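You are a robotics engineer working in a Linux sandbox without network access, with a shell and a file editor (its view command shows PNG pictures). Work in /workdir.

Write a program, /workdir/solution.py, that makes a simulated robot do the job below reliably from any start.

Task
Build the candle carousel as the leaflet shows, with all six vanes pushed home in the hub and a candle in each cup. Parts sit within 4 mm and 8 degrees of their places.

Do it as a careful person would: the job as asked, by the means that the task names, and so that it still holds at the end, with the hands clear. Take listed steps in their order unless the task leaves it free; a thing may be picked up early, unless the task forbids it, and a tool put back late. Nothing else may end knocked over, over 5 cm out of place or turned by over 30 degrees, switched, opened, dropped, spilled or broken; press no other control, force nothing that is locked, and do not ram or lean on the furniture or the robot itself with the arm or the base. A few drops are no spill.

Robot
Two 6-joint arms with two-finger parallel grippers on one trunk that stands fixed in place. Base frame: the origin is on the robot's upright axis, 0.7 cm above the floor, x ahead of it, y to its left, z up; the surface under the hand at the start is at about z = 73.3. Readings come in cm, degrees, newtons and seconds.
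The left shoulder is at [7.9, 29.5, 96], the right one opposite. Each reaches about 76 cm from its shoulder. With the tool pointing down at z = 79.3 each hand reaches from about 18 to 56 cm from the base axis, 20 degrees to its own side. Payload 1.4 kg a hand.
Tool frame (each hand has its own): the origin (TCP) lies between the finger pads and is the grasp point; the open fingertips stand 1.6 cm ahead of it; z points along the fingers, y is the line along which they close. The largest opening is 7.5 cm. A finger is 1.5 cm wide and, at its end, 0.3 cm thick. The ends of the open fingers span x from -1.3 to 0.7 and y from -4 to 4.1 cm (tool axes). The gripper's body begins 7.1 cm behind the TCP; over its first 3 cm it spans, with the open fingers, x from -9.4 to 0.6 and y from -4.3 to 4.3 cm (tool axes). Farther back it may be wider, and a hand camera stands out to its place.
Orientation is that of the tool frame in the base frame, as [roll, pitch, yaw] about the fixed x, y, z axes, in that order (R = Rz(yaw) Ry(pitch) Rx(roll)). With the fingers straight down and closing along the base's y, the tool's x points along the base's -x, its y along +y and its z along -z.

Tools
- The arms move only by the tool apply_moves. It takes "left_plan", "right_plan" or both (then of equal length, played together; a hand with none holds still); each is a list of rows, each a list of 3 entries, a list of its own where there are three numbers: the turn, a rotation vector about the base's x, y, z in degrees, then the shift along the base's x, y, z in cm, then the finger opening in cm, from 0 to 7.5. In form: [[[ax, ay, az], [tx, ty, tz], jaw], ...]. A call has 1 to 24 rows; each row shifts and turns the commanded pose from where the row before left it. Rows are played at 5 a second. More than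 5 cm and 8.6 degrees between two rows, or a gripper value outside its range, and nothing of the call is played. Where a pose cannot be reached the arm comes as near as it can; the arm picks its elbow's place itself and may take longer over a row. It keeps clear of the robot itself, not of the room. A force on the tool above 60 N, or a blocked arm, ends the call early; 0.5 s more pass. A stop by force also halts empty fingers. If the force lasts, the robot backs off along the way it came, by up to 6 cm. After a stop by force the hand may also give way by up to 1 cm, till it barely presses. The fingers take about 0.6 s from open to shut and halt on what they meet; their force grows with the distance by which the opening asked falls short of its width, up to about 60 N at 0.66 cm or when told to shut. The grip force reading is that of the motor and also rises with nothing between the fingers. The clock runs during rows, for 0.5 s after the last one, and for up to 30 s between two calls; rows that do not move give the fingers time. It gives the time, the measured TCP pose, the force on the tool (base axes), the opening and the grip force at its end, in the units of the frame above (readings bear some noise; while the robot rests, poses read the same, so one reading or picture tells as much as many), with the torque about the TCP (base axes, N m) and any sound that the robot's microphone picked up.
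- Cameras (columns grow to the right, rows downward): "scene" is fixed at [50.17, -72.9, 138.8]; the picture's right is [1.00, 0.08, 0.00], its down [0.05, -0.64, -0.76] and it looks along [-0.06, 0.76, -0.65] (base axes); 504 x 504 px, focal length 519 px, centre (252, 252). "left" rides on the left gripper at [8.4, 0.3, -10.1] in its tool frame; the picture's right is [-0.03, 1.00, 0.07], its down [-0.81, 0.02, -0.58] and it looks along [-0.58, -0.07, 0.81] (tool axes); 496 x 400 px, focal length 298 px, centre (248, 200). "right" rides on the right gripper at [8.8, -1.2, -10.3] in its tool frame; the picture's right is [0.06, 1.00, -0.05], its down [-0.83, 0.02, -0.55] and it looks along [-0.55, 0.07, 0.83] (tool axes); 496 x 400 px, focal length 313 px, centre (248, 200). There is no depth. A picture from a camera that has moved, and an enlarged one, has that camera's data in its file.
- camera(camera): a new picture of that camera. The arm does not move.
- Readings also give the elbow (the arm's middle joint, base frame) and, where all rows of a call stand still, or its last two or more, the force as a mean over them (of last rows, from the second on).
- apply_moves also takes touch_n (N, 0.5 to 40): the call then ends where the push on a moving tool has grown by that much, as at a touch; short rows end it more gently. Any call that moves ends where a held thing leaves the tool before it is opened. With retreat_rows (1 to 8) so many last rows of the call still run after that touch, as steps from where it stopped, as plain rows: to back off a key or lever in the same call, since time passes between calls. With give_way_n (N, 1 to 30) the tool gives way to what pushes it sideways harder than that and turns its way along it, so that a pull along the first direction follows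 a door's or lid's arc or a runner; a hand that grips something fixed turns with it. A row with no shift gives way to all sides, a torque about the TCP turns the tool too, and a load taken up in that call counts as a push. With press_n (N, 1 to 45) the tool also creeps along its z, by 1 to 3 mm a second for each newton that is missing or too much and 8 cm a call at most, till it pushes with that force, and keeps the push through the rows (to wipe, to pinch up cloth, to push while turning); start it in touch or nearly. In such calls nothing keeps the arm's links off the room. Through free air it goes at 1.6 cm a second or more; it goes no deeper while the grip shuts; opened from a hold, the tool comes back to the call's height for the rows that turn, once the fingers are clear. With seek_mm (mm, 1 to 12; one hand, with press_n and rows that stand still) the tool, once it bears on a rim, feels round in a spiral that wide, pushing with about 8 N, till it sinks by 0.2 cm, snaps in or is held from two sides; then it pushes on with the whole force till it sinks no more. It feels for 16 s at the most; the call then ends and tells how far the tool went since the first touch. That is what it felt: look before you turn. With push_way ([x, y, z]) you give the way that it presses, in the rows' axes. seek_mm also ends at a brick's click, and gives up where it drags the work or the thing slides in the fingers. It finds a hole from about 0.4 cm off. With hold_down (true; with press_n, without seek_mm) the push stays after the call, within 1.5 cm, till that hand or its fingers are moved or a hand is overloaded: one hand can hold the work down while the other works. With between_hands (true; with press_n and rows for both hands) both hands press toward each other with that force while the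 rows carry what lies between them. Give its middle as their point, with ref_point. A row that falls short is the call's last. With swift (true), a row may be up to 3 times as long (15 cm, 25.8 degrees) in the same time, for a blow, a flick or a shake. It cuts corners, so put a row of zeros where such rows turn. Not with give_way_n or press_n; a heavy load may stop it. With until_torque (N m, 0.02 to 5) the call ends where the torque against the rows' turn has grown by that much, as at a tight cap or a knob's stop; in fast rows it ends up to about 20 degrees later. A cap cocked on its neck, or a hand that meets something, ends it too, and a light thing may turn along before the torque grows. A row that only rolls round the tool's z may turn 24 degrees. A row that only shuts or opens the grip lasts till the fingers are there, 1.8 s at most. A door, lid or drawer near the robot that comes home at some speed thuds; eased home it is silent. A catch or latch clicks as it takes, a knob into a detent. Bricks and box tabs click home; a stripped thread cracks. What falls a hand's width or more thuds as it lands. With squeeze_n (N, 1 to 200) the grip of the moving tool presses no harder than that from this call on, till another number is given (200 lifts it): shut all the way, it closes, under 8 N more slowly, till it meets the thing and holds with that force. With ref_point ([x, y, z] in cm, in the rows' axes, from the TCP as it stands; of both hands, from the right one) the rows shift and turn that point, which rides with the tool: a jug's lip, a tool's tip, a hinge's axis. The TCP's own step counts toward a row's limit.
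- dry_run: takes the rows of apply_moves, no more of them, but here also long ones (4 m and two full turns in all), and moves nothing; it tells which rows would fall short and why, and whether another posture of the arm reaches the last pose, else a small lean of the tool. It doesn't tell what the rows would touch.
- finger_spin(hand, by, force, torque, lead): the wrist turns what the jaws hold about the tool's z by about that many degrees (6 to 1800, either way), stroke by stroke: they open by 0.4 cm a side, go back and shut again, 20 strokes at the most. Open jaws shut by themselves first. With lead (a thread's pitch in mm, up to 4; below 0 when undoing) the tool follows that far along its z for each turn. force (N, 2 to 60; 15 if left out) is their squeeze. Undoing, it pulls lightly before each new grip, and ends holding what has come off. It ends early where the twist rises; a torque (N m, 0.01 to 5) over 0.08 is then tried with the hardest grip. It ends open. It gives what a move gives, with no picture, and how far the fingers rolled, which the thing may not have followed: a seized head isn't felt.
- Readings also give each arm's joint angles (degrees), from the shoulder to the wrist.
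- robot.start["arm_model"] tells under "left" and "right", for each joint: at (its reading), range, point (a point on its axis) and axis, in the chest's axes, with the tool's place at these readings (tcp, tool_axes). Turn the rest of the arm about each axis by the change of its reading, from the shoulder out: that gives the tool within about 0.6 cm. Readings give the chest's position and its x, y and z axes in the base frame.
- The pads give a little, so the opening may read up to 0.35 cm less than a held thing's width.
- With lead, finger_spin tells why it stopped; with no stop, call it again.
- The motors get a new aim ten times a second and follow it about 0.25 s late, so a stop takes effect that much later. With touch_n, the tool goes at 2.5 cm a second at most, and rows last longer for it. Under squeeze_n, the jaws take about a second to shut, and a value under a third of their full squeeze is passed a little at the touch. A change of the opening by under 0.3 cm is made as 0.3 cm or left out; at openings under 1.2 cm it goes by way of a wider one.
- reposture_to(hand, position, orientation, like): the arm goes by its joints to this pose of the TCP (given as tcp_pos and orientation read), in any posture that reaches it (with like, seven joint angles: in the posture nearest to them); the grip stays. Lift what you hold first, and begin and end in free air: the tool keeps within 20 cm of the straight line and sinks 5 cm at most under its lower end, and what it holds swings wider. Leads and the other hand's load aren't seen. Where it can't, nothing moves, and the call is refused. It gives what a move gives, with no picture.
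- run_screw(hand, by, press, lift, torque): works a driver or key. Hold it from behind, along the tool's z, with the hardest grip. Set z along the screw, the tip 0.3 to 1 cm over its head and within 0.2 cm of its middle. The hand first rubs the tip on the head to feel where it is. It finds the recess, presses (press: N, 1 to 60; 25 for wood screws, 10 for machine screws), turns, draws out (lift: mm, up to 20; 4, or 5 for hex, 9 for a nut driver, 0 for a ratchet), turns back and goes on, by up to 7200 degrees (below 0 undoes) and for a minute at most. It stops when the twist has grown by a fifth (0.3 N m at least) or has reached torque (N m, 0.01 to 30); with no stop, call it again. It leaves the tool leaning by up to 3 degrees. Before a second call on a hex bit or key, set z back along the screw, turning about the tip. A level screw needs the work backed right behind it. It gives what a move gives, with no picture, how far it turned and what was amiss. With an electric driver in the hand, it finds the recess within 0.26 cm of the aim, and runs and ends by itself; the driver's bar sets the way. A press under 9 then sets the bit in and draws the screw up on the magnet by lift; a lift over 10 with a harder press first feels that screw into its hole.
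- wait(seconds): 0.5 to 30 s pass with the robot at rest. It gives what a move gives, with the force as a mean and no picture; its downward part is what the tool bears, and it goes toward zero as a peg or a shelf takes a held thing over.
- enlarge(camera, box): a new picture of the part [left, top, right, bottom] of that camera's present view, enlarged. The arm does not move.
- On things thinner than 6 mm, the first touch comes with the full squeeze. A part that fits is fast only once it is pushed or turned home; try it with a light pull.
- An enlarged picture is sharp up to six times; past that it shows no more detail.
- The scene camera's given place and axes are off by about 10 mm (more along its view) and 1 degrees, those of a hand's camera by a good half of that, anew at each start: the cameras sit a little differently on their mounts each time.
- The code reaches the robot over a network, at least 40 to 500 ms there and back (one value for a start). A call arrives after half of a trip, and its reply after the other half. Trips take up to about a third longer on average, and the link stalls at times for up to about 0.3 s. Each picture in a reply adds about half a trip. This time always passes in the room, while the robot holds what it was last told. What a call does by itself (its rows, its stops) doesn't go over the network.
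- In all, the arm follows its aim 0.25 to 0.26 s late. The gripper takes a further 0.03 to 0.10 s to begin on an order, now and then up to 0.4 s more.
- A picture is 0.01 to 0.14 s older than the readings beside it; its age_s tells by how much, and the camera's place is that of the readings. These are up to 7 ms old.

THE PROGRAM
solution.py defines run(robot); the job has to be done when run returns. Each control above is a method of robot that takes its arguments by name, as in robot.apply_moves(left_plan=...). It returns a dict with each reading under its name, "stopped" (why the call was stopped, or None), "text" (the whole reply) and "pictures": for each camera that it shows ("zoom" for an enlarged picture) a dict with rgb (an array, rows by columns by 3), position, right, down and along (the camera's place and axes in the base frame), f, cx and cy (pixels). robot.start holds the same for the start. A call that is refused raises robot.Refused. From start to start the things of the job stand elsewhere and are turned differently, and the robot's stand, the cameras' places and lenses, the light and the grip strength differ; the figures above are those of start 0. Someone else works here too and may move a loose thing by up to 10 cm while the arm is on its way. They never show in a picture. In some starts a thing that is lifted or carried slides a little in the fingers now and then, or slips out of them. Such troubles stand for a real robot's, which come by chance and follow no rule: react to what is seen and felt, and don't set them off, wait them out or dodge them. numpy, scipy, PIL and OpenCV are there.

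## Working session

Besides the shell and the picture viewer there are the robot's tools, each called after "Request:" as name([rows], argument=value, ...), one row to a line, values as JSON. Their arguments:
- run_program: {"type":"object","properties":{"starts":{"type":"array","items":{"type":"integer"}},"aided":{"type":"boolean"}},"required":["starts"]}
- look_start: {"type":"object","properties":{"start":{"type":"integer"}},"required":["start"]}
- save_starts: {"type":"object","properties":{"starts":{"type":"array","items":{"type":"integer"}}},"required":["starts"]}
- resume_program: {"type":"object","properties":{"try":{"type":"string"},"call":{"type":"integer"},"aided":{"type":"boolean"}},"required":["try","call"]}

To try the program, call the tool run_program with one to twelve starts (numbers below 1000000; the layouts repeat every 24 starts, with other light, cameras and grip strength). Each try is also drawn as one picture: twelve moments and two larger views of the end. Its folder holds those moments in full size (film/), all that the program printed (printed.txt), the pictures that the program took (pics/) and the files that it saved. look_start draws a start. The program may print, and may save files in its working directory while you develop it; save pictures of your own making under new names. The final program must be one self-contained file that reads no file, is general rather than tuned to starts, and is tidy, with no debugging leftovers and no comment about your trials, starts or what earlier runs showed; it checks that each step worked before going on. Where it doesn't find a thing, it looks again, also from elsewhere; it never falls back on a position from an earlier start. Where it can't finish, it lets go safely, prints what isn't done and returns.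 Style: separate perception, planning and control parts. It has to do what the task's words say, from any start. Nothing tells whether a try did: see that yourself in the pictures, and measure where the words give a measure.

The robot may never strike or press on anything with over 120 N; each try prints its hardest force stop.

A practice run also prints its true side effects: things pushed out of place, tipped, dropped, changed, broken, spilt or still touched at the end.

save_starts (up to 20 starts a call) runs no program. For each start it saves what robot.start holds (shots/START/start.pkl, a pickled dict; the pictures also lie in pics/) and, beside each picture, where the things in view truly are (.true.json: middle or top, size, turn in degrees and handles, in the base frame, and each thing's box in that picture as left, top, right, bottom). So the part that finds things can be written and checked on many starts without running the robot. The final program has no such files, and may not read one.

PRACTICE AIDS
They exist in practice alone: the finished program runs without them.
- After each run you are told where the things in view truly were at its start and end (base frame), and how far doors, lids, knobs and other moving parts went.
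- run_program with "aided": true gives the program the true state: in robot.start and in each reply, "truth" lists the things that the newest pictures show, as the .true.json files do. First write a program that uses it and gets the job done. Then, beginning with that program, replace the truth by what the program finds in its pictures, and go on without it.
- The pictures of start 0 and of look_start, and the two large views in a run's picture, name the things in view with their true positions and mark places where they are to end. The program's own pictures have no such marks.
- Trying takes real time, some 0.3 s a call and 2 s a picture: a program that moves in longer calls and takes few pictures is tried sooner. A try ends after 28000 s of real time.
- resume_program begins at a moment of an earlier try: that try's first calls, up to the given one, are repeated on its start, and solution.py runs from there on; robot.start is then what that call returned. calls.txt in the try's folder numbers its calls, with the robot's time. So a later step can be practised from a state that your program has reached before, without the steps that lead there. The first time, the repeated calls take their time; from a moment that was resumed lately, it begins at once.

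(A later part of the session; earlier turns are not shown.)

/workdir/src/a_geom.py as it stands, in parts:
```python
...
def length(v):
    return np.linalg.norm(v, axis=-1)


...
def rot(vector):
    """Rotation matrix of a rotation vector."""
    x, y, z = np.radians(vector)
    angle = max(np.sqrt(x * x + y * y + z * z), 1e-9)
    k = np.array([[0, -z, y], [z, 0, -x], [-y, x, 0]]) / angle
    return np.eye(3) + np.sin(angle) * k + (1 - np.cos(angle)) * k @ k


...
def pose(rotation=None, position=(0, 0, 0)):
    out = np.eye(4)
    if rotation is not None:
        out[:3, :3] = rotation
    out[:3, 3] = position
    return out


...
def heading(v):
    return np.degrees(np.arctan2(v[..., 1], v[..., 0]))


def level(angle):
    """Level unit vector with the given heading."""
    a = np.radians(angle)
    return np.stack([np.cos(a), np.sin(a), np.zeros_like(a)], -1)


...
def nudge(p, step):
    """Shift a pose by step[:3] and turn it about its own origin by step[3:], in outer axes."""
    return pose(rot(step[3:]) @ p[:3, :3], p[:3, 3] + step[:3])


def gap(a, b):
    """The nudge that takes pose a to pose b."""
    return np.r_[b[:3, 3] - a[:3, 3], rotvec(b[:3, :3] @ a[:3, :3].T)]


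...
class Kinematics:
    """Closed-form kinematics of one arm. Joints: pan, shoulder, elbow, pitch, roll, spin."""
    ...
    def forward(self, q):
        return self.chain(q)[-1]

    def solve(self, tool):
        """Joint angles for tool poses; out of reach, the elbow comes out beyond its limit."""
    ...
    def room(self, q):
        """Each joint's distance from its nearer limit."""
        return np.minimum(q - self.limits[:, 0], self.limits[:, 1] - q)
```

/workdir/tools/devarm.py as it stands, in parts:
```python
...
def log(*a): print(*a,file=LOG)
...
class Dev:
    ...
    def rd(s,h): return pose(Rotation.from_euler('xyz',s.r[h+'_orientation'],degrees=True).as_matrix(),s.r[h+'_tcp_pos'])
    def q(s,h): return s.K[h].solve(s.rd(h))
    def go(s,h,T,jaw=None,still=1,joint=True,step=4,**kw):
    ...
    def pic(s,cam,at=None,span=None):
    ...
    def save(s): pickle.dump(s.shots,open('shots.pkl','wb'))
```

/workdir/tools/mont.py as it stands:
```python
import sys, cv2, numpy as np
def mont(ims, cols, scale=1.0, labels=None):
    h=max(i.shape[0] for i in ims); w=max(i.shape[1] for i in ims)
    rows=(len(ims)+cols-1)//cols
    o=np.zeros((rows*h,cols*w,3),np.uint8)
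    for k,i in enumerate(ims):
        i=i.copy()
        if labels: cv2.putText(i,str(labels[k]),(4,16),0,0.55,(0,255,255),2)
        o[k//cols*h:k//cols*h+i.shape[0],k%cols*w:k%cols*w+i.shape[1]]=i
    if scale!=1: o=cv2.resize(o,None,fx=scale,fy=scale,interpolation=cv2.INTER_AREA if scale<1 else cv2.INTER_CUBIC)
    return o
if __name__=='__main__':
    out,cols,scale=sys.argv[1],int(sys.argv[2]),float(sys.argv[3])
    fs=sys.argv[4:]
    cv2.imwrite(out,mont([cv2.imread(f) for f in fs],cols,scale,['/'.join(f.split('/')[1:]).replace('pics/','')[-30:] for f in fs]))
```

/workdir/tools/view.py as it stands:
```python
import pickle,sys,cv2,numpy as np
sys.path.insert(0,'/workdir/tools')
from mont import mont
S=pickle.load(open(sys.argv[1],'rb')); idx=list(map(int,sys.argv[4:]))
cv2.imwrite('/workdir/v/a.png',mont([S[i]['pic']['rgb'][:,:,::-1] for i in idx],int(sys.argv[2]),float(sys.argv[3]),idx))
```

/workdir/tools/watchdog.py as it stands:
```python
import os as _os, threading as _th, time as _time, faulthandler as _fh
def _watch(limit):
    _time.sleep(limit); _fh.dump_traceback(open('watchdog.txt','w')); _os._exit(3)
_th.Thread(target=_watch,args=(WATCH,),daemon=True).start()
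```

View /workdir/v/a.png

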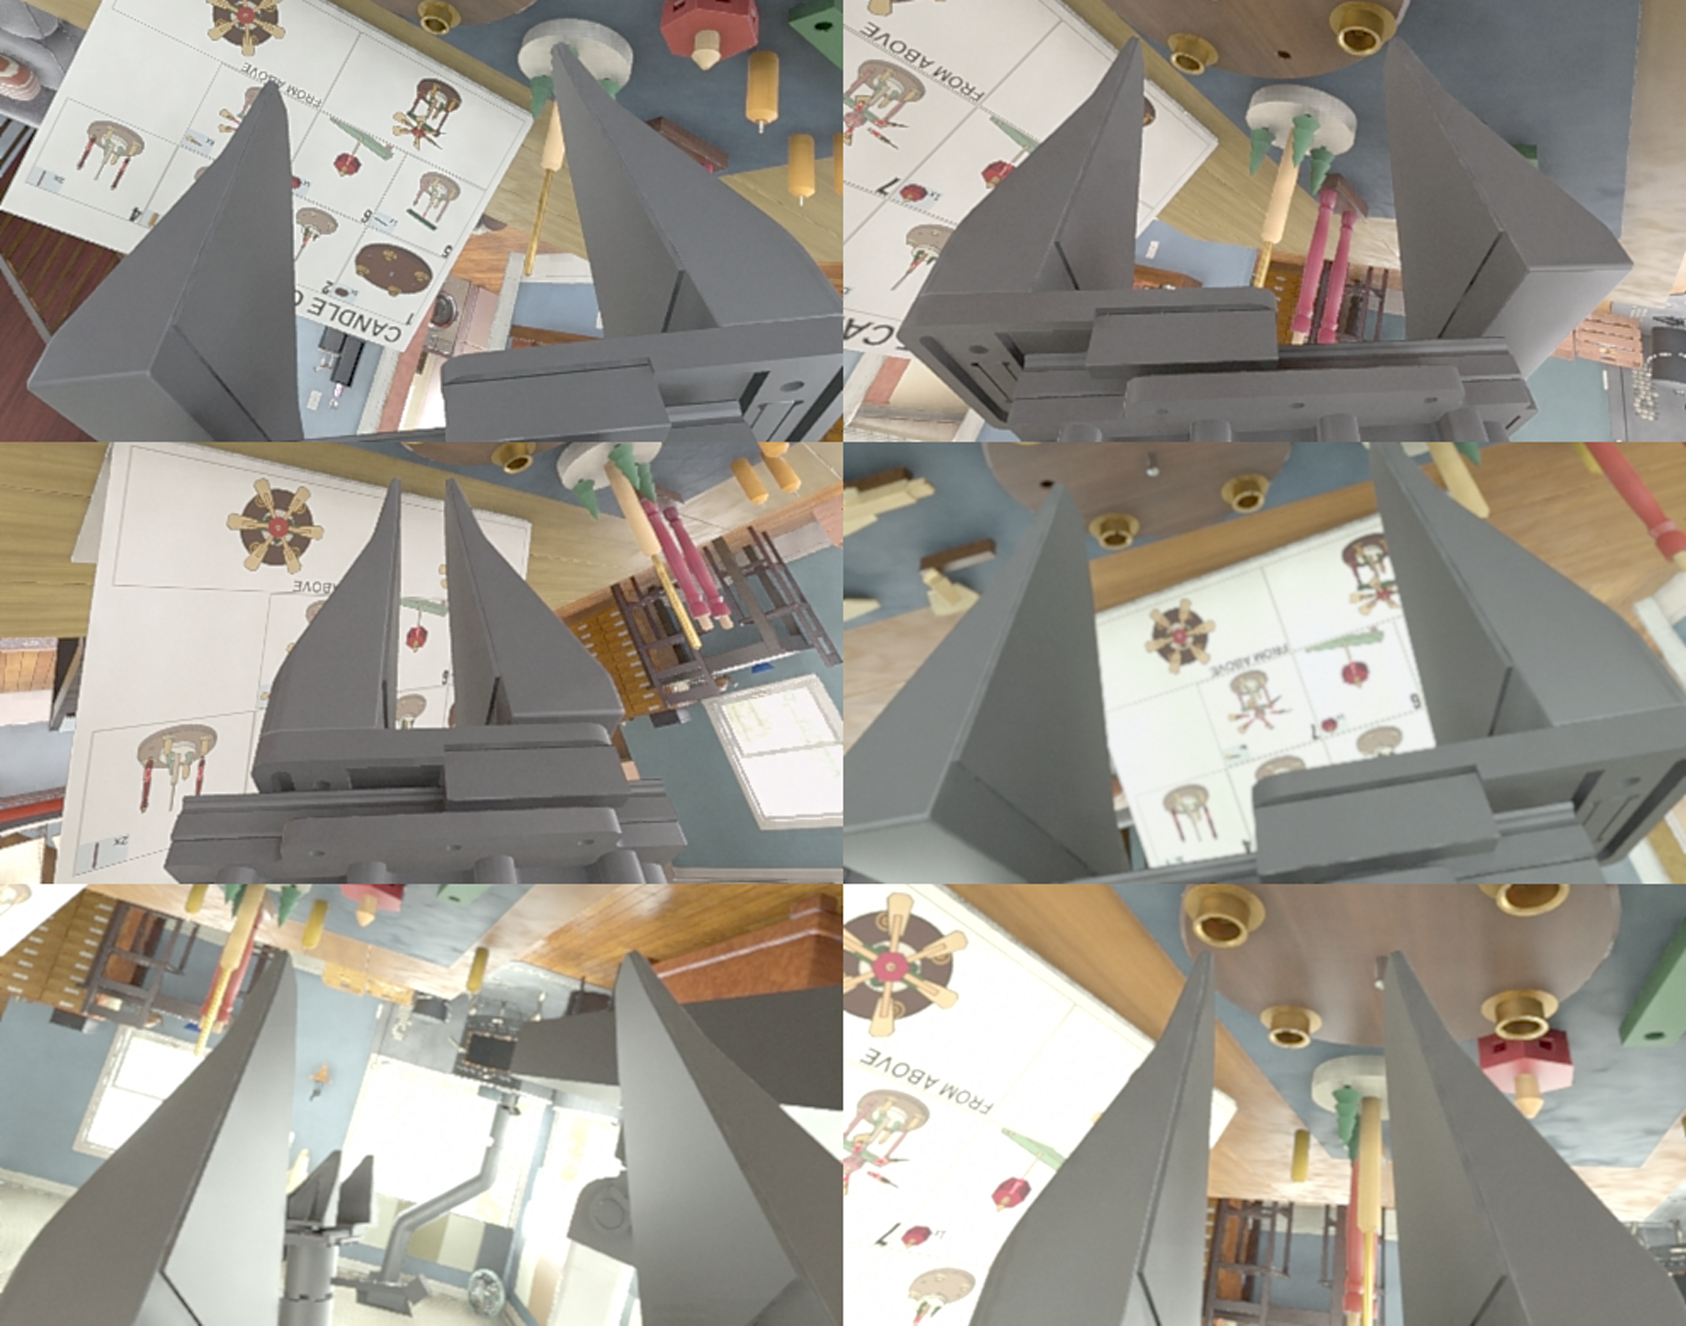

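```bash
cd /workdir && cat > /tmp/f.py <<'E'
exec(open('src/a_geom.py').read())
import pickle
np.set_printoptions(precision=1,suppress=True,linewidth=200)
d=pickle.load(open('shots/0/start.pkl','rb'))
K={h:Kinematics(d['arm_model'][h],np.array(d['chest position'])) for h in('left','right')}
k=K['right']; print(k.limits.T,k.upper,k.fore,k.link,k.bend,k.wrist_in_tool,k.shoulder,k.offset)
def tool_pose(p,yaw=0,tilt=0,lean=0):
    return pose(rot(Z*yaw)@rot(X*lean)@rot(-Y*tilt)@np.diag([-1.,1,-1]),p)
for rel in (0,30,60,90):
  print('rel yaw',rel)
  for z in (76,80,90,95,98):
    row=[]
    for r in (18,22,26,30,35,40,45,50,55,60,65,70):
        p=k.shoulder*[1,1,0]+[r,0,z]
        ok=[t for t in range(-60,95,5) if k.room(k.solve(tool_pose(p,rel,t))).min()>5 and k.solve(tool_pose(p,rel,t))[2]>k.bend+20]
        row.append('%d:%s'%(r,'%d..%d'%(ok[0],ok[-1]) if ok else '-'))
    print(' z',z,' '.join(row))
import json,glob
for s in range(24):
    th={}
    for f in glob.glob(f'shots/{s}/pics/*.true.json'):
        for t in json.load(open(f))['things']: th[t['name']]=t
    b=th.get('carousel project board'); c=th.get('carousel base')
    p=np.array(c['centre']) if c else np.array(b['centre'])+2.9*level(b['yaw']+90) if b else None
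    if p is not None: print(s,p[:2],[(round(length((p-K[h].shoulder)[:2])),round(heading(p-K[h].shoulder))) for h in K],end=' | ')
E
timeout 100 python /tmp/f.py
```

```text
[[-110.   -88.    13.8  -88.   -88.  -118. ]
 [ 110.   118.   175.    88.    88.   118. ]] 26.397153255606938 25.226640680042994 7.402063345075387 13.771622776341658 [ -4.4   0.  -16.6] [  6. -30.  96.] 2.0000340000000003
rel yaw 0
 z 76 18:-60..20 22:-50..30 26:-45..40 30:-35..55 35:-25..60 40:-15..65 45:-5..70 50:5..75 55:20..80 60:30..85 65:45..90 70:60..90
 z 80 18:-55..25 22:-45..35 26:-40..45 30:-30..55 35:-25..65 40:-15..70 45:-5..75 50:10..80 55:20..85 60:30..90 65:45..90 70:60..90
 z 90 18:-35..55 22:-30..55 26:-25..60 30:-20..65 35:-10..75 40:-5..80 45:5..85 50:15..90 55:25..90 60:35..90 65:50..90 70:60..90
 z 95 18:-20..60 22:-15..70 26:-10..70 30:-10..75 35:-5..85 40:5..90 45:10..90 50:20..90 55:30..90 60:40..90 65:50..90 70:65..90
 z 98 18:-10..65 22:-5..75 26:-5..75 30:0..80 35:0..90 40:5..90 45:15..90 50:25..90 55:35..90 60:45..90 65:55..90 70:65..90
rel yaw 30
 z 76 18:-60..25 22:-55..35 26:-45..50 30:-40..65 35:-30..65 40:-20..70 45:-10..75 50:5..80 55:20..85 60:35..90 65:50..90 70:65..90
 z 80 18:-60..30 22:-50..40 26:-45..50 30:-35..70 35:-25..70 40:-15..75 45:-5..80 50:5..80 55:20..85 60:35..90 65:50..90 70:65..90
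 z 90 18:-40..80 22:-35..65 26:-25..70 30:-20..75 35:-15..85 40:-5..85 45:5..85 50:15..90 55:30..90 60:40..90 65:55..90 70:70..90
 z 95 18:-20..80 22:-20..75 26:-15..75 30:-10..80 35:-5..90 40:0..90 45:10..90 50:20..90 55:35..90 60:45..90 65:60..90 70:75..90
 z 98 18:-10..80 22:-10..80 26:-5..80 30:-5..85 35:0..90 40:5..90 45:15..90 50:25..90 55:35..90 60:50..90 65:60..90 70:75..90
rel yaw 60
 z 76 18:-60..60 22:-60..65 26:-60..75 30:-55..80 35:-45..80 40:-35..85 45:-20..85 50:0..90 55:25..90 60:50..90 65:- 70:-
 z 80 18:-60..60 22:-60..65 26:-55..75 30:-50..80 35:-40..80 40:-30..85 45:-15..85 50:5..90 55:25..90 60:55..90 65:80..90 70:-
 z 90 18:-50..60 22:-45..65 26:-40..75 30:-35..80 35:-25..80 40:-15..85 45:0..90 50:15..90 55:40..90 60:65..90 65:80..90 70:-
 z 95 18:-30..60 22:-30..65 26:-25..75 30:-20..80 35:-10..80 40:0..85 45:10..90 50:25..90 55:50..90 60:70..90 65:85..90 70:-
 z 98 18:-15..55 22:-15..65 26:-15..75 30:-10..80 35:0..80 40:5..85 45:20..90 50:35..90 55:55..90 60:70..90 65:85..90 70:-
rel yaw 90
 z 76 18:-60..35 22:-60..35 26:-60..40 30:-60..45 35:-60..45 40:-60..50 45:-55..50 50:-30..50 55:- 60:- 65:- 70:-
 z 80 18:-60..35 22:-60..35 26:-60..40 30:-60..45 35:-60..45 40:-60..50 45:-55..50 50:-30..45 55:- 60:- 65:- 70:-
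 z 90 18:-60..35 22:-60..35 26:-60..40 30:-60..45 35:-60..45 40:-55..50 45:-40..40 50:- 55:- 60:- 65:- 70:-
 z 95 18:-50..35 22:-55..35 26:-55..40 30:-50..45 35:-50..45 40:-35..35 45:- 50:- 55:- 60:- 65:- 70:-
 z 98 18:-30..20 22:-35..30 26:-40..35 30:-40..35 35:-35..30 40:- 45:- 50:- 55:- 60:- 65:- 70:-
0 [50.3  7. ] [(50, -28), (58, 40)] | 2 [47.8 -6.5] [(56, -41), (48, 29)] | 3 [55.7 -5.2] [(61, -35), (56, 27)] | 4 [46.4 14. ] [(43, -22), (60, 47)] | 5 [44.7  0. ] [(49, -38), (49, 38)] | 7 [50.1 11.7] [(48, -23), (61, 43)] | 8 [50.9  0.1] [(54, -34), (54, 34)] | 9 [41.6  9. ] [(41, -31), (53, 48)] | 13 [47.2  8.3] [(47, -28), (56, 43)] | 14 [49.3 -1.5] [(54, -36), (52, 33)] | 18 [53.4  7.6] [(52, -25), (60, 38)] | 19 [44.8  3.1] [(47, -35), (51, 40)] | 20 [51.5  5. ] [(52, -29), (57, 38)] | 21 [45.6  7.2] [(46, -30), (54, 43)] | 22 [57.   2.3] [(58, -29), (60, 32)] | 23 [45.1  8.5] [(45, -29), (55, 45)] | 
```

```bash
cd /workdir && cat > /tmp/exp.py <<'E'
def run(robot):
    d=Dev(robot)
    d.go('left',tool_pose((45,8,100),0,45))
    d.go('right',tool_pose((40,-22,100),90,80))
    d.pic('right'); d.pic('right',(38,8,104),45)
    d.go('left',tool_pose((45,8,100),-90,30))
    d.pic('right',(45,12,106),45)
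    d.go('left',tool_pose((45,8,100),60,0))
    d.pic('right',(45,8,106),45)
    d.go('right',tool_pose((30,-45,101),-40,15))
    d.go('left',tool_pose((40,40,104),0,30))
    d.go('left',tool_pose((45,68,100),45,70),jaw=0)
    d.go('left',tool_pose((45,68,86),45,70))
    for z in np.arange(85,72,-1.):
        d.go('left',tool_pose((45,68,z),45,70),still=2)
        log('   z',z,d.rd('left')[:3,3])
        if d.rd('left')[2,3]-z>3: break
    d.pic('left'); d.pic('scene')
    d.go('left',tool_pose((45,68,100),45,70))
    d.go('left',tool_pose((35,30,104),0,20))
    d.go('left',tool_pose((36,17,90),-20,10))
    d.go('left',tool_pose((37,17,78.6),-20,10))
    d.pic('left')
    for z in (78,77.5,77):
        d.go('left',tool_pose((37,17,z),-20,10),still=2); log('   z',z,d.rd('left')[:3,3])
    for k in range(1,9):
        d.go('left',tool_pose(np.array((37,17,77.3))+k*level(-22),-20,10),still=2); log('   k',k,d.rd('left')[:3,3])
    d.pic('left')
    d.go('left',tool_pose((37,17,80),-20,10))
    d.save()
E
(echo "WATCH=400"; cat tools/watchdog.py src/a_geom.py tools/devarm.py /tmp/exp.py) > solution.py
```

```text
(no output)
```

Request:
run_program(starts=[7], aided=true)

```text
start 7: the program ran to its end; ended at 55 s after 37 calls; force stops 0; side effects: none; picture: runs/010_start7/film.png
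truly, at the start (base frame, cm): carousel turntable middle [52.6, 28.6, 84.8], turned 144.0 degrees; carousel post middle [53.9, 47.3, 83.8], turned -117.0 degrees; carousel post middle [54.4, 41.5, 83.8], turned -165.0 degrees; carousel bridge middle [37.0, 40.8, 76.0], turned 90.0 degrees; vane hub middle [41.6, 29.9, 77.8], turned 98.0 degrees; carousel vane middle [40.4, -6.6, 77.4], turned 14.0 degrees; carousel vane middle [54.9, -1.5, 76.1], turned -164.0 degrees; carousel vane middle [66.5, -15.5, 75.4], turned -121.0 degrees; carousel vane middle [42.3, -26.5, 76.2], turned -101.0 degrees; carousel vane middle [49.8, -20.8, 77.3], turned -85.0 degrees; carousel vane middle [58.5, -20.1, 77.3], turned -85.0 degrees; carousel candle middle [42.7, 48.7, 78.1], turned -122.0 degrees; carousel candle middle [45.6, 47.9, 78.1], turned 171.0 degrees; carousel candle middle [41.9, 36.3, 78.1], turned 167.0 degrees; carousel candle middle [36.0, 10.7, 78.1], turned -119.0 degrees; carousel project board middle [47.2, 11.4, 75.9], turned -85.0 degrees
truly, at the end (base frame, cm): carousel turntable middle [52.6, 28.6, 84.8], turned 144.0 degrees; carousel post middle [53.9, 47.3, 83.8], turned -117.0 degrees; carousel post middle [54.4, 41.5, 83.8], turned -165.0 degrees; carousel bridge middle [37.0, 40.8, 76.0], turned 90.0 degrees; vane hub middle [41.6, 29.9, 77.8], turned 98.0 degrees; carousel vane middle [40.4, -6.6, 77.4], turned 15.0 degrees; carousel vane middle [54.9, -1.5, 76.1], turned -164.0 degrees; carousel vane middle [66.5, -15.5, 75.4], turned -121.0 degrees; carousel vane middle [42.3, -26.5, 76.2], turned -101.0 degrees; carousel vane middle [49.8, -20.8, 77.3], turned -85.0 degrees; carousel vane middle [58.5, -20.1, 77.3], turned -85.0 degrees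; carousel candle middle [42.7, 48.7, 78.1], turned -122.0 degrees; carousel candle middle [45.6, 47.9, 78.1], turned 171.0 degrees; carousel candle middle [41.9, 36.3, 78.1], turned 167.0 degrees; carousel candle middle [36.0, 10.7, 78.1], turned -119.0 degrees; carousel project board middle [47.2, 11.4, 75.9], turned -85.0 degrees
```

```bash
cd /workdir && cut -c1-190 runs/010_start7/log.txt; python tools/view.py runs/010_start7/shots.pkl 4 0.85 0 1 2 3 4 5 6 7; python -c "
import pickle
S=pickle.load(open('runs/010_start7/shots.pkl','rb'))
for s in S[-2:]: print([t for t in s['truth'] if 'base' in t['name'] or 'leaf' in t['name']])"
```

```text
left [ 45.   8. 100.] q [-35.95  12.31  94.06  34.64  24.53 -27.15] lag [-0.01  1.16 -0.84 -1.36  0.98 -0.44] F [-4.9, 3.9, -2.1] w 7.5 []
UNREACHABLE right [ 40. -22. 100.] [ -12.63   32.54   85.84  112.75   73.94 -142.23]
left [ 45.   8. 100.] q [-24.17  33.26  57.33  76.11 -27.14  62.6 ] lag [ 0.21  1.45 -1.33  0.95 -1.07  0.74] F [-8.4, 1.5, -4.0] w 7.5 []
UNREACHABLE left [ 45.   8. 100.] [-23.83  51.4   25.02 103.57   0.   -83.83]
right [ 30. -45. 101.] q [-32.01  -1.5   98.46  68.18  -2.06   7.72] lag [-0.14 -1.02 -0.89 -0.63 -0.63  0.75] F [-0.8, 0.6, -2.4] w 7.5 []
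left [ 40.  40. 104.] q [18.71  1.75 91.21 58.37 -9.23 16.35] lag [ 0.29 -1.06  0.27 -0.38  0.7  -0.55] F [4.2, 0.0, 3.3] w 7.5 []
left [ 45.  68. 100.] q [ 43.98  17.05 107.29 -14.34   0.96  -0.35] lag [ 0.44  0.93  0.93 -1.56  0.27 -0.57] F [-0.1, 0.2, 2.9] w 0.0 []
left [45. 68. 86.] q [ 43.98  34.87 118.75 -43.62   0.96  -0.35] lag [ 0.18  1.29 -0.17 -1.42  0.52 -0.52] F [-0.3, 0.5, 1.9] w 0.0 []
left [45. 68. 85.] q [ 43.98  36.61 118.92 -45.53   0.96  -0.35] lag [ 0.26  1.27 -0.   -1.16  0.36 -0.46] F [0.3, 0.6, 2.7] w 0.0 []
   z 85.0 [45.21 67.76 85.73]
left [45. 68. 84.] q [ 43.98  38.4  119.   -47.39   0.96  -0.35] lag [ 0.21  1.09  0.03 -1.22  0.4  -0.47] F [-0.6, -0.8, 3.4] w 0.0 []
   z 84.0 [45.18 67.78 84.57]
left [45. 68. 83.] q [ 43.98  40.23 118.99 -49.21   0.96  -0.35] lag [ 0.2   1.22 -0.01 -1.31  0.41 -0.48] F [-2.2, -1.4, 2.4] w 0.0 []
   z 83.0 [45.18 67.79 83.63]
left [45. 68. 82.] q [ 43.98  42.1  118.89 -50.99   0.96  -0.35] lag [ 0.14  1.06 -0.12 -1.14  0.47 -0.5 ] F [-1.1, -1.1, 3.2] w 0.0 []
   z 82.0 [45.12 67.79 82.48]
left [45. 68. 81.] q [ 43.98  44.01 118.7  -52.7    0.96  -0.35] lag [ 0.13  1.26 -0.3  -1.16  0.48 -0.51] F [-1.5, -0.9, 3.1] w 0.0 []
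   z 81.0 [45.08 67.77 81.55]
left [45. 68. 80.] q [ 43.98  45.95 118.42 -54.37   0.96  -0.35] lag [ 0.16  1.39 -0.62 -1.47  0.45 -0.5 ] F [-2.9, -1.8, 4.8] w 0.0 []
   z 80.0 [44.95 67.61 80.37]
left [45. 68. 79.] q [ 43.98  47.92 118.05 -55.97   0.96  -0.35] lag [ 0.15  3.08 -0.95 -2.72  0.36 -0.5 ] F [-8.6, -8.1, 15.4] w 0.0 []
   z 79.0 [44.94 67.65 80.26]
left [45. 68. 78.] q [ 43.98  49.91 117.6  -57.51   0.96  -0.35] lag [ 0.12  4.89 -1.02 -4.87  0.39 -0.51] F [-11.4, -10.6, 25.0] w 0.0 []
   z 78.0 [44.96 67.7  80.1 ]
left [45. 68. 77.] q [ 43.98  51.92 117.06 -58.98   0.96  -0.35] lag [ 0.03  6.59 -1.09 -6.99  0.47 -0.55] F [-14.2, -14.0, 34.7] w 0.0 []
   z 77.0 [44.95 67.78 79.85]
left [45. 68. 76.] q [ 43.98  53.96 116.43 -60.38   0.96  -0.35] lag [ 0.    8.02 -1.18 -9.23  0.49 -0.57] F [-16.8, -16.4, 42.6] w 0.0 []
   z 76.0 [44.91 67.77 79.31]
left [ 45.  68. 100.] q [ 43.98  17.05 107.29 -14.34   0.96  -0.35] lag [ 0.16 -0.88 -0.68  1.26  0.07 -0.39] F [0.0, -1.2, -2.4] w 0.0 []
left [ 35.  30. 104.] q [-0.03 -3.58 94.15 69.44  0.01 -0.02] lag [-0.35 -0.99 -0.24  0.23 -0.58  0.23] F [0.1, -0.4, -3.7] w 0.0 []
left [36. 17. 90.] q [-23.3   14.58 105.52  49.92   0.57  -3.25] lag [-0.28  1.14  0.24 -0.78 -0.03 -0.58] F [0.4, -0.3, 2.1] w 0.0 []
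left [37.  17.  78.6] q [-22.66  28.15 115.64  26.22   0.46  -2.62] lag [-0.01  1.68  0.09 -1.48 -0.13  0.09] F [0.2, -1.6, 2.1] w 0.0 []
left [37. 17. 78.] q [-22.66  29.01 116.    25.     0.46  -2.62] lag [ 0.03  1.58  0.37 -0.96 -0.17  0.12] F [-0.3, -0.5, 2.3] w 0.0 []
   z 78 [37.32 16.89 79.  ]
left [37.  17.  77.5] q [-22.66  29.75 116.27  23.99   0.46  -2.62] lag [ 0.08  1.41  0.48 -0.79 -0.19  0.17] F [-0.1, -0.4, 1.7] w 0.0 []
   z 77.5 [37.41 16.82 78.44]
left [37. 17. 77.] q [-22.66  30.51 116.52  22.98   0.46  -2.62] lag [ 0.11  1.33  0.61 -0.85 -0.19  0.2 ] F [-0.2, -1.3, 2.3] w 0.0 []
   z 77 [37.46 16.78 77.94]
left [37.93 16.63 77.3 ] q [-22.64  31.69 113.54  24.77   0.46  -2.6 ] lag [ 0.07  1.34 -0.82  0.37 -0.17  0.16] F [-4.4, 0.9, 0.5] w 0.0 []
   k 1 [37.93 16.62 77.79]
left [38.85 16.25 77.3 ] q [-22.62  33.35 110.65  26.01   0.45  -2.58] lag [ 0.12  1.39 -0.52  0.13 -0.19  0.2 ] F [-4.4, 0.8, 1.5] w 0.0 []
   k 2 [38.96 16.17 77.94]
left [39.78 15.88 77.3 ] q [-22.6   35.03 107.69  27.29   0.45  -2.56] lag [ 0.11  1.41 -0.68  0.36 -0.19  0.19] F [-5.3, 1.7, 0.9] w 0.0 []
   k 3 [39.89 15.8  77.92]
left [40.71 15.5  77.3 ] q [-22.59  36.74 104.65  28.62   0.45  -2.55] lag [ 0.14  1.57 -1.24 -0.34 -0.14  0.24] F [-5.5, 2.6, 1.7] w 0.0 []
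   k 4 [40.22 15.63 77.84]
left [41.64 15.13 77.3 ] q [-22.57  38.48 101.53  30.01   0.45  -2.54] lag [ 0.14  1.35 -0.78 -1.08 -0.12  0.24] F [-6.9, 1.9, 2.0] w 0.0 []
   k 5 [41.09 15.27 77.89]
left [42.56 14.75 77.3 ] q [-22.56  40.25  98.31  31.45   0.44  -2.52] lag [ 0.13  1.36 -0.84 -1.03 -0.12  0.24] F [-4.9, 1.8, 2.2] w 0.0 []
   k 6 [42.01 14.9  77.89]
left [43.49 14.38 77.3 ] q [-22.55  42.06  95.    32.96   0.44  -2.51] lag [ 0.17  1.4  -0.88 -0.93 -0.13  0.27] F [-6.0, 2.7, 1.8] w 0.0 []
   k 7 [42.96 14.49 77.92]
left [44.42 14.   77.3 ] q [-22.53  43.92  91.56  34.53   0.44  -2.5 ] lag [ 0.15  1.31 -0.74 -1.08 -0.12  0.25] F [-8.8, 3.2, 2.3] w 0.0 []
   k 8 [43.9  14.12 77.93]
left [37. 17. 80.] q [-22.66  26.21 114.69  29.11   0.46  -2.62] lag [ 0.17 -1.14  0.48 -0.74 -0.16  0.18] F [4.1, -2.3, -1.8] w 0.0 []
[]
[]Traceback (most recent call last):
  File "/workdir/tools/view.py", line 5, in <module>
    cv2.imwrite('/workdir/v/a.png',mont([S[i]['pic']['rgb'][:,:,::-1] for i in idx],int(sys.argv[2]),float(sys.argv[3]),idx))
                                         ~^^^
IndexError: list index out of range
```

View /workdir/v/a.png

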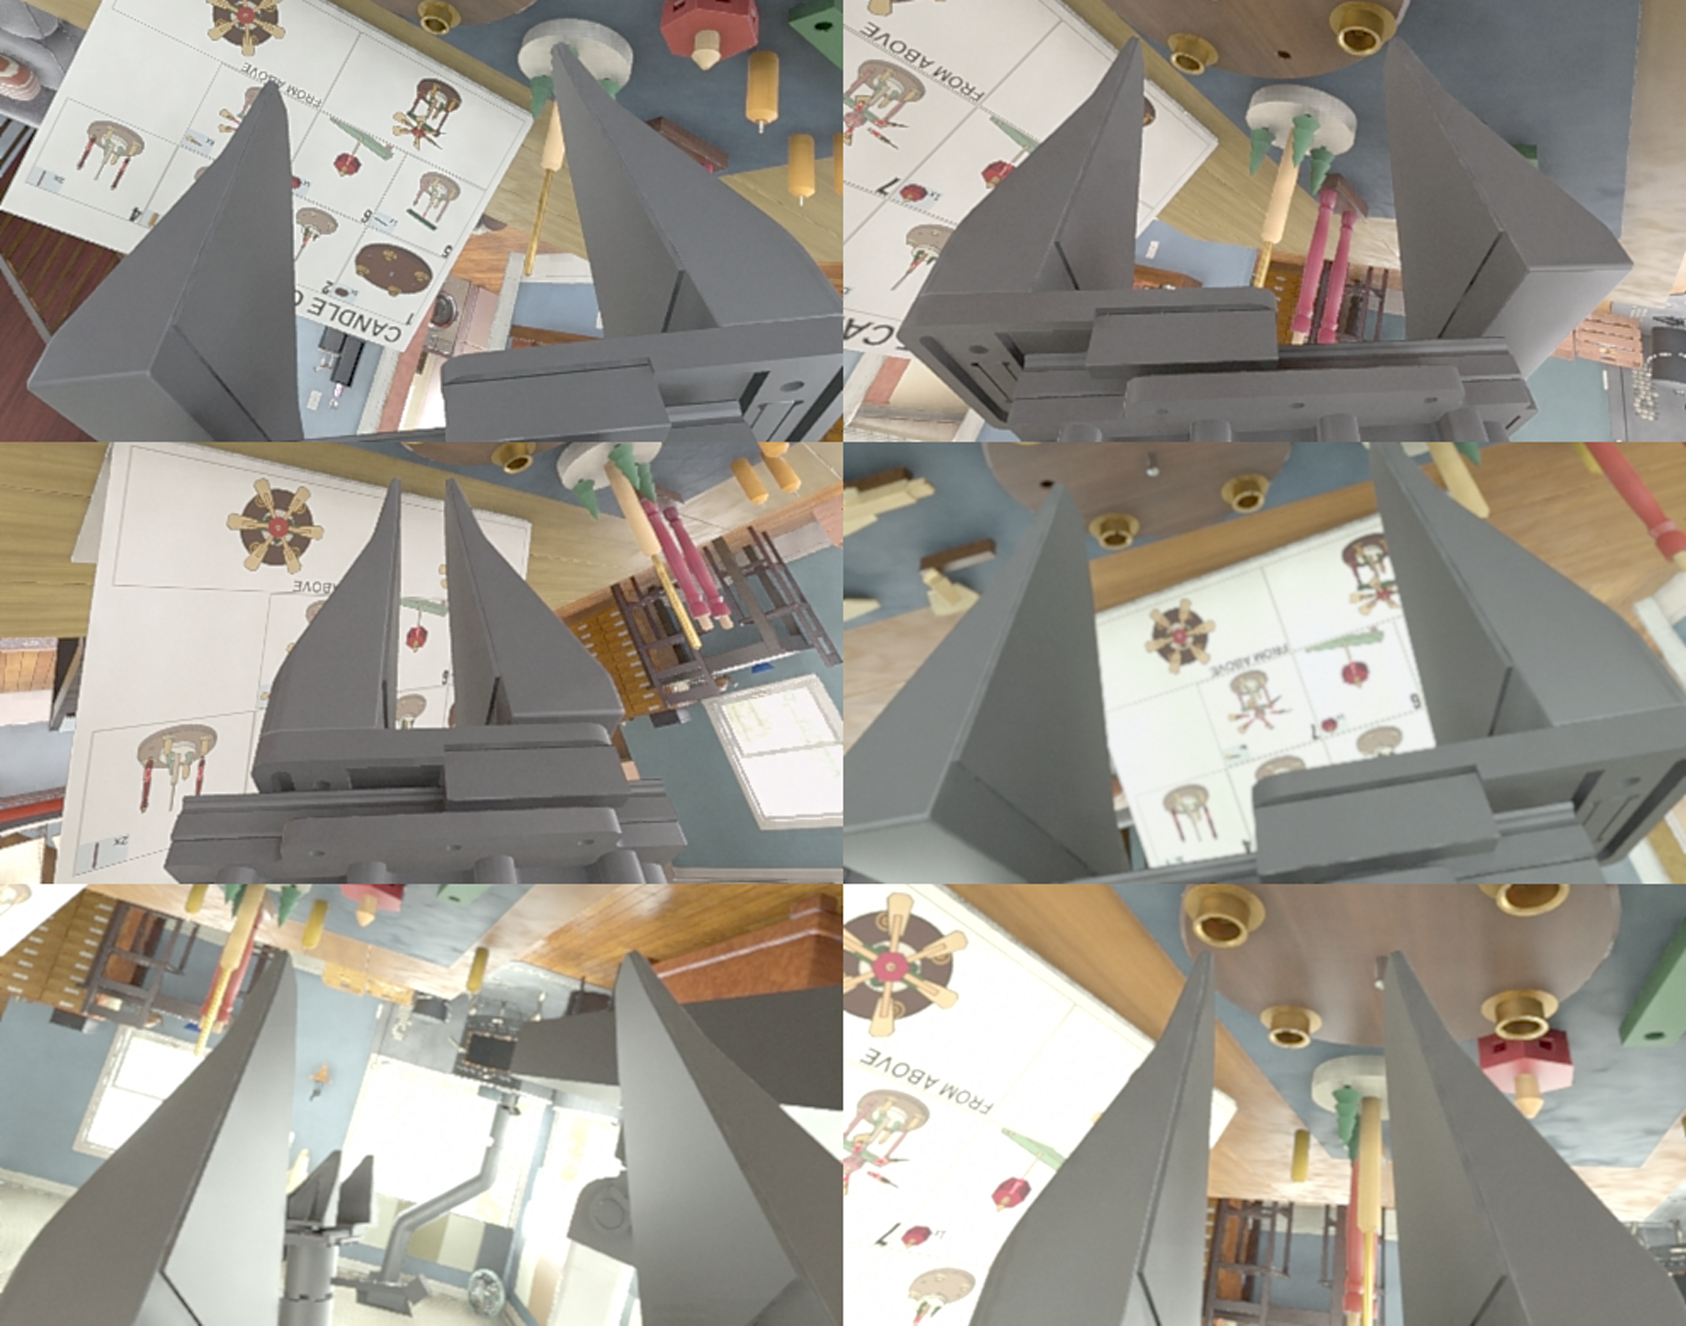

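```bash
cd /workdir && python -c "
import pickle
S=pickle.load(open('runs/010_start7/shots.pkl','rb'))
print([s['cam'] for s in S])
for s in S[-4:]: print(s['pic']['position'], s['T']['left'][:3,3])"; python tools/view.py runs/010_start7/shots.pkl 2 1 -4 -3 -2 -1
```

```text
['right', 'left', 'scene', 'left', 'left']
[35.73 59.27 75.55] [44.91 67.77 79.31]
[ 20.06  22.7  179.02] [44.91 67.77 79.31]
[27.73 20.67 88.01] [36.95 17.06 79.56]
[34.75 17.72 86.56] [43.9  14.12 77.93]
```

View /workdir/v/a.png

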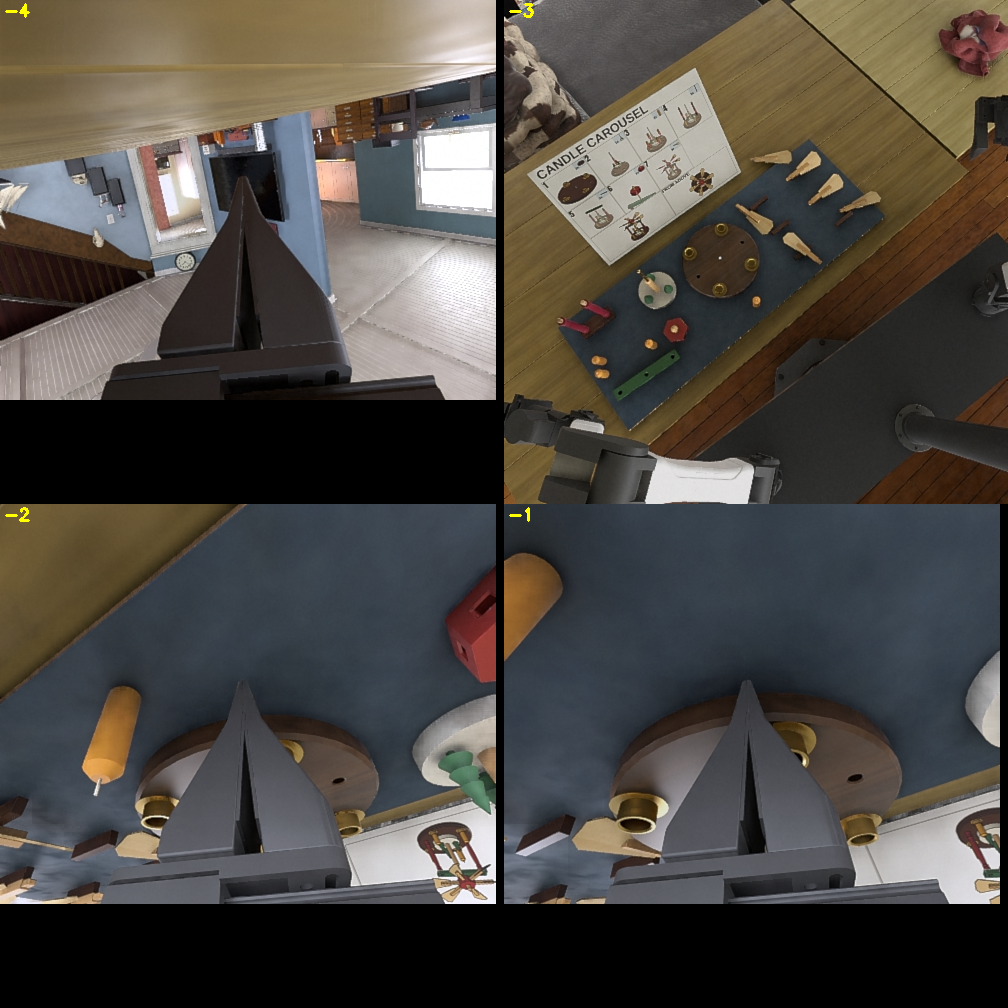

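```bash
cd /workdir
cat > /tmp/exp.py <<'E'
SG={'left':np.array([-1,1,1,1,1,-1]),'right':np.array([1,1,1,1,-1,1])}
DB=np.array([.3,1.2,.9,.8,.75,.65])
def run(robot):
    d=Dev(robot); out=[]
    d.go('left',tool_pose((48,22,104),-10,35)); d.go('right',tool_pose((50,-25,95),10,30))
    H=('left','right'); q0={h:d.K[h].solve(d.C[h]) for h in H}
    def rq(h): return (np.array(d.r[h+'_joint angles'])[[0,1,3,4,5,6]]-[0,0,0,0,90,0])*SG[h]
    def play(path,tag):
        plan={}
        for h in H:
            rows=[]
            for dq in path:
                N=d.K[h].forward(q0[h]+dq); g=gap(d.C[h],N); d.C[h]=N; rows.append([g[3:].tolist(),g[:3].tolist(),7.5])
            plan[h+'_plan']=rows
        t=d.r['time_s']; d.r=robot.apply_moves(**plan)
        out.append((tag,np.array(path),[rq(h)-q0[h] for h in H],[d.q(h)-q0[h] for h in H],d.r['time_s']-t))
    rng=np.random.default_rng(0)
    for k,n,rep in ((2,12,1),(3,16,1),(4,20,1),(2,10,2),(1.6,10,2)):
        for i in range(6):
            g=rng.uniform(-2,2,6); play([g,g],('pre',))
            amp=np.linspace(k,0.8,n)*(-1)**np.arange(n)
            play([g+a*DB for a in np.repeat(amp,rep)]+[g],('deg',k,n,rep))
    for sw in (2.5,4):
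        for i in range(8):
            g=rng.uniform(-.3,.3,6); play([g-sw*DB]*3+[g-DB,g,g+DB,g+DB,g+DB,g],('ilc',sw))
    z=np.zeros(6)
    for s in (1,-1,1):
      for a in (1.0,1.25,1.5,1.75,2,2.5,3):
        play([z+s*a*DB,z,z],('pulse',s*a))
    pickle.dump(out,open('out.pkl','wb'))
E
(echo "WATCH=400"; cat tools/watchdog.py src/a_geom.py tools/devarm.py /tmp/exp.py) > solution.py
```

```text
(no output)
```

Request:
run_program(starts=[7,2])

```text
start 7: the program crashed; ended at 6 s after 4 calls; force stops 0; side effects: none; picture: runs/011_start7/film.png
truly, at the start (base frame, cm): carousel turntable middle [52.6, 28.6, 84.8], turned 144.0 degrees; carousel post middle [53.9, 47.3, 83.8], turned -117.0 degrees; carousel post middle [54.4, 41.5, 83.8], turned -165.0 degrees; carousel bridge middle [37.0, 40.8, 76.0], turned 90.0 degrees; vane hub middle [41.6, 29.9, 77.8], turned 98.0 degrees; carousel vane middle [40.4, -6.6, 77.4], turned 14.0 degrees; carousel vane middle [54.9, -1.5, 76.1], turned -164.0 degrees; carousel vane middle [66.5, -15.5, 75.4], turned -121.0 degrees; carousel vane middle [42.3, -26.5, 76.2], turned -101.0 degrees; carousel vane middle [49.8, -20.8, 77.3], turned -85.0 degrees; carousel vane middle [58.5, -20.1, 77.3], turned -85.0 degrees; carousel candle middle [42.7, 48.7, 78.1], turned -122.0 degrees; carousel candle middle [45.6, 47.9, 78.1], turned 171.0 degrees; carousel candle middle [41.9, 36.3, 78.1], turned 167.0 degrees; carousel candle middle [36.0, 10.7, 78.1], turned -119.0 degrees; carousel project board middle [47.2, 11.4, 75.9], turned -85.0 degrees
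truly, at the end (base frame, cm): carousel turntable middle [52.6, 28.6, 84.8], turned 144.0 degrees; carousel post middle [53.9, 47.3, 83.8], turned -117.0 degrees; carousel post middle [54.4, 41.5, 83.8], turned -165.0 degrees; carousel bridge middle [37.0, 40.8, 76.0], turned 90.0 degrees; vane hub middle [41.6, 29.9, 77.8], turned 98.0 degrees; carousel vane middle [40.4, -6.6, 77.4], turned 14.0 degrees; carousel vane middle [54.9, -1.5, 76.1], turned -164.0 degrees; carousel vane middle [66.5, -15.5, 75.4], turned -121.0 degrees; carousel vane middle [42.3, -26.5, 76.2], turned -101.0 degrees; carousel vane middle [49.8, -20.8, 77.3], turned -85.0 degrees; carousel vane middle [58.5, -20.1, 77.3], turned -85.0 degrees; carousel candle middle [42.7, 48.7, 78.1], turned -122.0 degrees; carousel candle middle [45.6, 47.9, 78.1], turned 171.0 degrees; carousel candle middle [41.9, 36.3, 78.1], turned 167.0 degrees; carousel candle middle [36.0, 10.7, 78.1], turned -119.0 degrees; carousel base middle [50.1, 11.7, 77.1], turned -85.0 degrees
Traceback (most recent call last):
  File "solution.py", line 238, in run
    play([g+a*DB for a in np.repeat(amp,rep)]+[g],('deg',k,n,rep))
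    ~~~~^^^^^^^^^^^^^^^^^^^^^^^^^^^^^^^^^^^^^^^^^^^^^^^^^^^^^^^^^^
  File "solution.py", line 231, in play
    t=d.r['time_s']; d.r=robot.apply_moves(**plan)
                         ~~~~~~~~~~~~~~~~~^^^^^^^^
Refused: row 2 steps farther than a row can; nothing moved

start 2: the program crashed; ended at 7 s after 4 calls; force stops 0; side effects: none; picture: runs/011_start2/film.png
truly, at the start (base frame, cm): carousel turntable middle [51.8, 9.0, 83.9], turned 110.0 degrees; carousel post middle [57.2, 29.4, 82.9], turned -25.0 degrees; carousel post middle [56.8, 23.5, 82.9], turned -11.0 degrees; carousel bridge middle [31.2, -19.1, 74.8], turned 84.0 degrees; vane hub middle [41.9, 13.5, 76.7], turned -58.0 degrees; carousel vane middle [28.8, 6.2, 74.1], turned 80.0 degrees; carousel vane middle [43.7, -25.2, 76.1], turned -94.0 degrees; carousel vane middle [52.6, -25.8, 76.1], turned -94.0 degrees; carousel vane middle [33.0, -43.1, 74.8], turned -59.0 degrees; carousel vane middle [43.7, -43.4, 74.8], turned -113.0 degrees; carousel vane middle [51.7, -40.3, 76.1], turned -94.0 degrees; carousel candle middle [54.4, 19.5, 77.0], turned 55.0 degrees; carousel candle middle [40.7, 32.1, 77.0], turned -82.0 degrees; carousel candle middle [54.1, 32.9, 77.0], turned 163.0 degrees; carousel candle middle [42.6, 20.3, 77.0], turned 84.0 degrees; carousel project board middle [44.9, -6.3, 74.6], turned -94.0 degrees
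truly, at the end (base frame, cm): carousel turntable middle [51.8, 9.0, 83.9], turned 110.0 degrees; carousel post middle [56.8, 23.5, 82.9], turned -11.0 degrees; carousel bridge middle [31.2, -19.1, 74.8], turned 84.0 degrees; vane hub middle [41.9, 13.5, 76.7], turned -58.0 degrees; carousel vane middle [28.8, 6.2, 74.1], turned 80.0 degrees; carousel vane middle [43.7, -25.2, 76.1], turned -94.0 degrees; carousel vane middle [52.6, -25.8, 76.1], turned -94.0 degrees; carousel vane middle [33.0, -43.1, 74.8], turned -59.0 degrees; carousel vane middle [43.7, -43.4, 74.8], turned -113.0 degrees; carousel vane middle [51.7, -40.3, 76.1], turned -94.0 degrees; carousel candle middle [54.4, 19.5, 77.0], turned 55.0 degrees; carousel candle middle [40.7, 32.1, 77.0], turned -82.0 degrees; carousel candle middle [54.1, 32.9, 77.0], turned 163.0 degrees; carousel candle middle [42.6, 20.3, 77.0], turned 84.0 degrees; carousel base middle [47.9, -6.5, 75.9], turned -94.0 degrees; carousel project board middle [44.9, -6.3, 74.6], turned -94.0 degrees
Traceback (most recent call last):
  File "solution.py", line 238, in run
    play([g+a*DB for a in np.repeat(amp,rep)]+[g],('deg',k,n,rep))
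    ~~~~^^^^^^^^^^^^^^^^^^^^^^^^^^^^^^^^^^^^^^^^^^^^^^^^^^^^^^^^^^
  File "solution.py", line 231, in play
    t=d.r['time_s']; d.r=robot.apply_moves(**plan)
                         ~~~~~~~~~~~~~~~~~^^^^^^^^
Refused: row 2 steps farther than a row can; nothing moved
```

```bash
cd /workdir && cat > /tmp/a.py <<'E'
import pickle,glob,numpy as np
np.set_printoptions(precision=2,suppress=True,linewidth=200)
for f in sorted(glob.glob('runs/011*/out.pkl')):
    O=pickle.load(open(f,'rb')); print(f)
    tags=[]
    for o in O:
        if o[0] not in tags and o[0][0]!='pulse': tags.append(o[0])
    for t in tags:
        e=np.array([[o[2][h]-o[1][-1] for h in (0,1)] for o in O if o[0]==t])
        print(t,'dt %.1f'%np.mean([o[4] for o in O if o[0]==t]),'mean',e.mean(0).ravel(),'sd',e.std(0).ravel())
    print('pose-vs-joint',np.array([np.array(o[3])-o[2] for o in O]).mean(0).ravel(),np.array([np.array(o[3])-o[2] for o in O]).std(0).ravel())
    for o in O[-14:]: print(o[0],np.ravel(o[2]))
E
python /tmp/a.py
```

```text
(no output)
```

```bash
cd /workdir && python - <<'E'
s=open('/tmp/exp.py').read()
s=s.replace("DB=np.array([.3,1.2,.9,.8,.75,.65])","DB=np.array([.3,1.2,-.9,-.8,.75,.65])")
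s=s.replace("N=d.K[h].forward(q0[h]+dq); g=gap(d.C[h],N); d.C[h]=N; rows.append([g[3:].tolist(),g[:3].tolist(),7.5])",
"N=d.K[h].forward(q0[h]+dq); g=gap(d.C[h],N); g=g/max(1,length(g[:3])/4.9,length(g[3:])/8.5); d.C[h]=nudge(d.C[h],g); rows.append([g[3:].tolist(),g[:3].tolist(),7.5])")
s=s.replace("((2,12,1),(3,16,1),(4,20,1),(2,10,2),(1.6,10,2))","((2,12,1),(3,16,1),(2.2,22,1),(2,10,2),(1.6,10,2))")
open('/tmp/exp.py','w').write(s)
E
(echo "WATCH=400"; cat tools/watchdog.py src/a_geom.py tools/devarm.py /tmp/exp.py) > solution.py; sed -i 's/011\*/012*/' /tmp/a.py
```

```text
(no output)
```

Request:
run_program(starts=[7], aided=true)

```text
start 7: the program ran to its end; ended at 232 s after 99 calls; force stops 0; side effects: none; picture: runs/012_start7/film.png
truly, at the start (base frame, cm): carousel turntable middle [52.6, 28.6, 84.8], turned 144.0 degrees; carousel post middle [53.9, 47.3, 83.8], turned -117.0 degrees; carousel post middle [54.4, 41.5, 83.8], turned -165.0 degrees; carousel bridge middle [37.0, 40.8, 76.0], turned 90.0 degrees; vane hub middle [41.6, 29.9, 77.8], turned 98.0 degrees; carousel vane middle [40.4, -6.6, 77.4], turned 14.0 degrees; carousel vane middle [54.9, -1.5, 76.1], turned -164.0 degrees; carousel vane middle [66.5, -15.5, 75.4], turned -121.0 degrees; carousel vane middle [42.3, -26.5, 76.2], turned -101.0 degrees; carousel vane middle [49.8, -20.8, 77.3], turned -85.0 degrees; carousel vane middle [58.5, -20.1, 77.3], turned -85.0 degrees; carousel candle middle [42.7, 48.7, 78.1], turned -122.0 degrees; carousel candle middle [45.6, 47.9, 78.1], turned 171.0 degrees; carousel candle middle [41.9, 36.3, 78.1], turned 167.0 degrees; carousel candle middle [36.0, 10.7, 78.1], turned -119.0 degrees; carousel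 project board middle [47.2, 11.4, 75.9], turned -85.0 degrees
truly, at the end (base frame, cm): carousel turntable middle [52.6, 28.6, 84.8], turned 144.0 degrees; carousel post middle [53.9, 47.3, 83.8], turned -117.0 degrees; carousel post middle [54.4, 41.5, 83.8], turned -165.0 degrees; carousel bridge middle [37.0, 40.8, 76.0], turned 90.0 degrees; vane hub middle [41.6, 29.9, 77.8], turned 98.0 degrees; carousel vane middle [40.4, -6.6, 77.4], turned 14.0 degrees; carousel vane middle [54.9, -1.5, 76.1], turned -164.0 degrees; carousel vane middle [66.5, -15.5, 75.4], turned -121.0 degrees; carousel vane middle [42.3, -26.5, 76.2], turned -101.0 degrees; carousel vane middle [49.8, -20.8, 77.3], turned -85.0 degrees; carousel vane middle [58.5, -20.1, 77.3], turned -85.0 degrees; carousel candle middle [42.7, 48.7, 78.1], turned -122.0 degrees; carousel candle middle [45.6, 47.9, 78.1], turned 171.0 degrees; carousel candle middle [41.9, 36.3, 78.1], turned 167.0 degrees; carousel candle middle [36.0, 10.7, 78.1], turned -119.0 degrees; carousel base middle [50.1, 11.7, 77.1], turned -85.0 degrees
```

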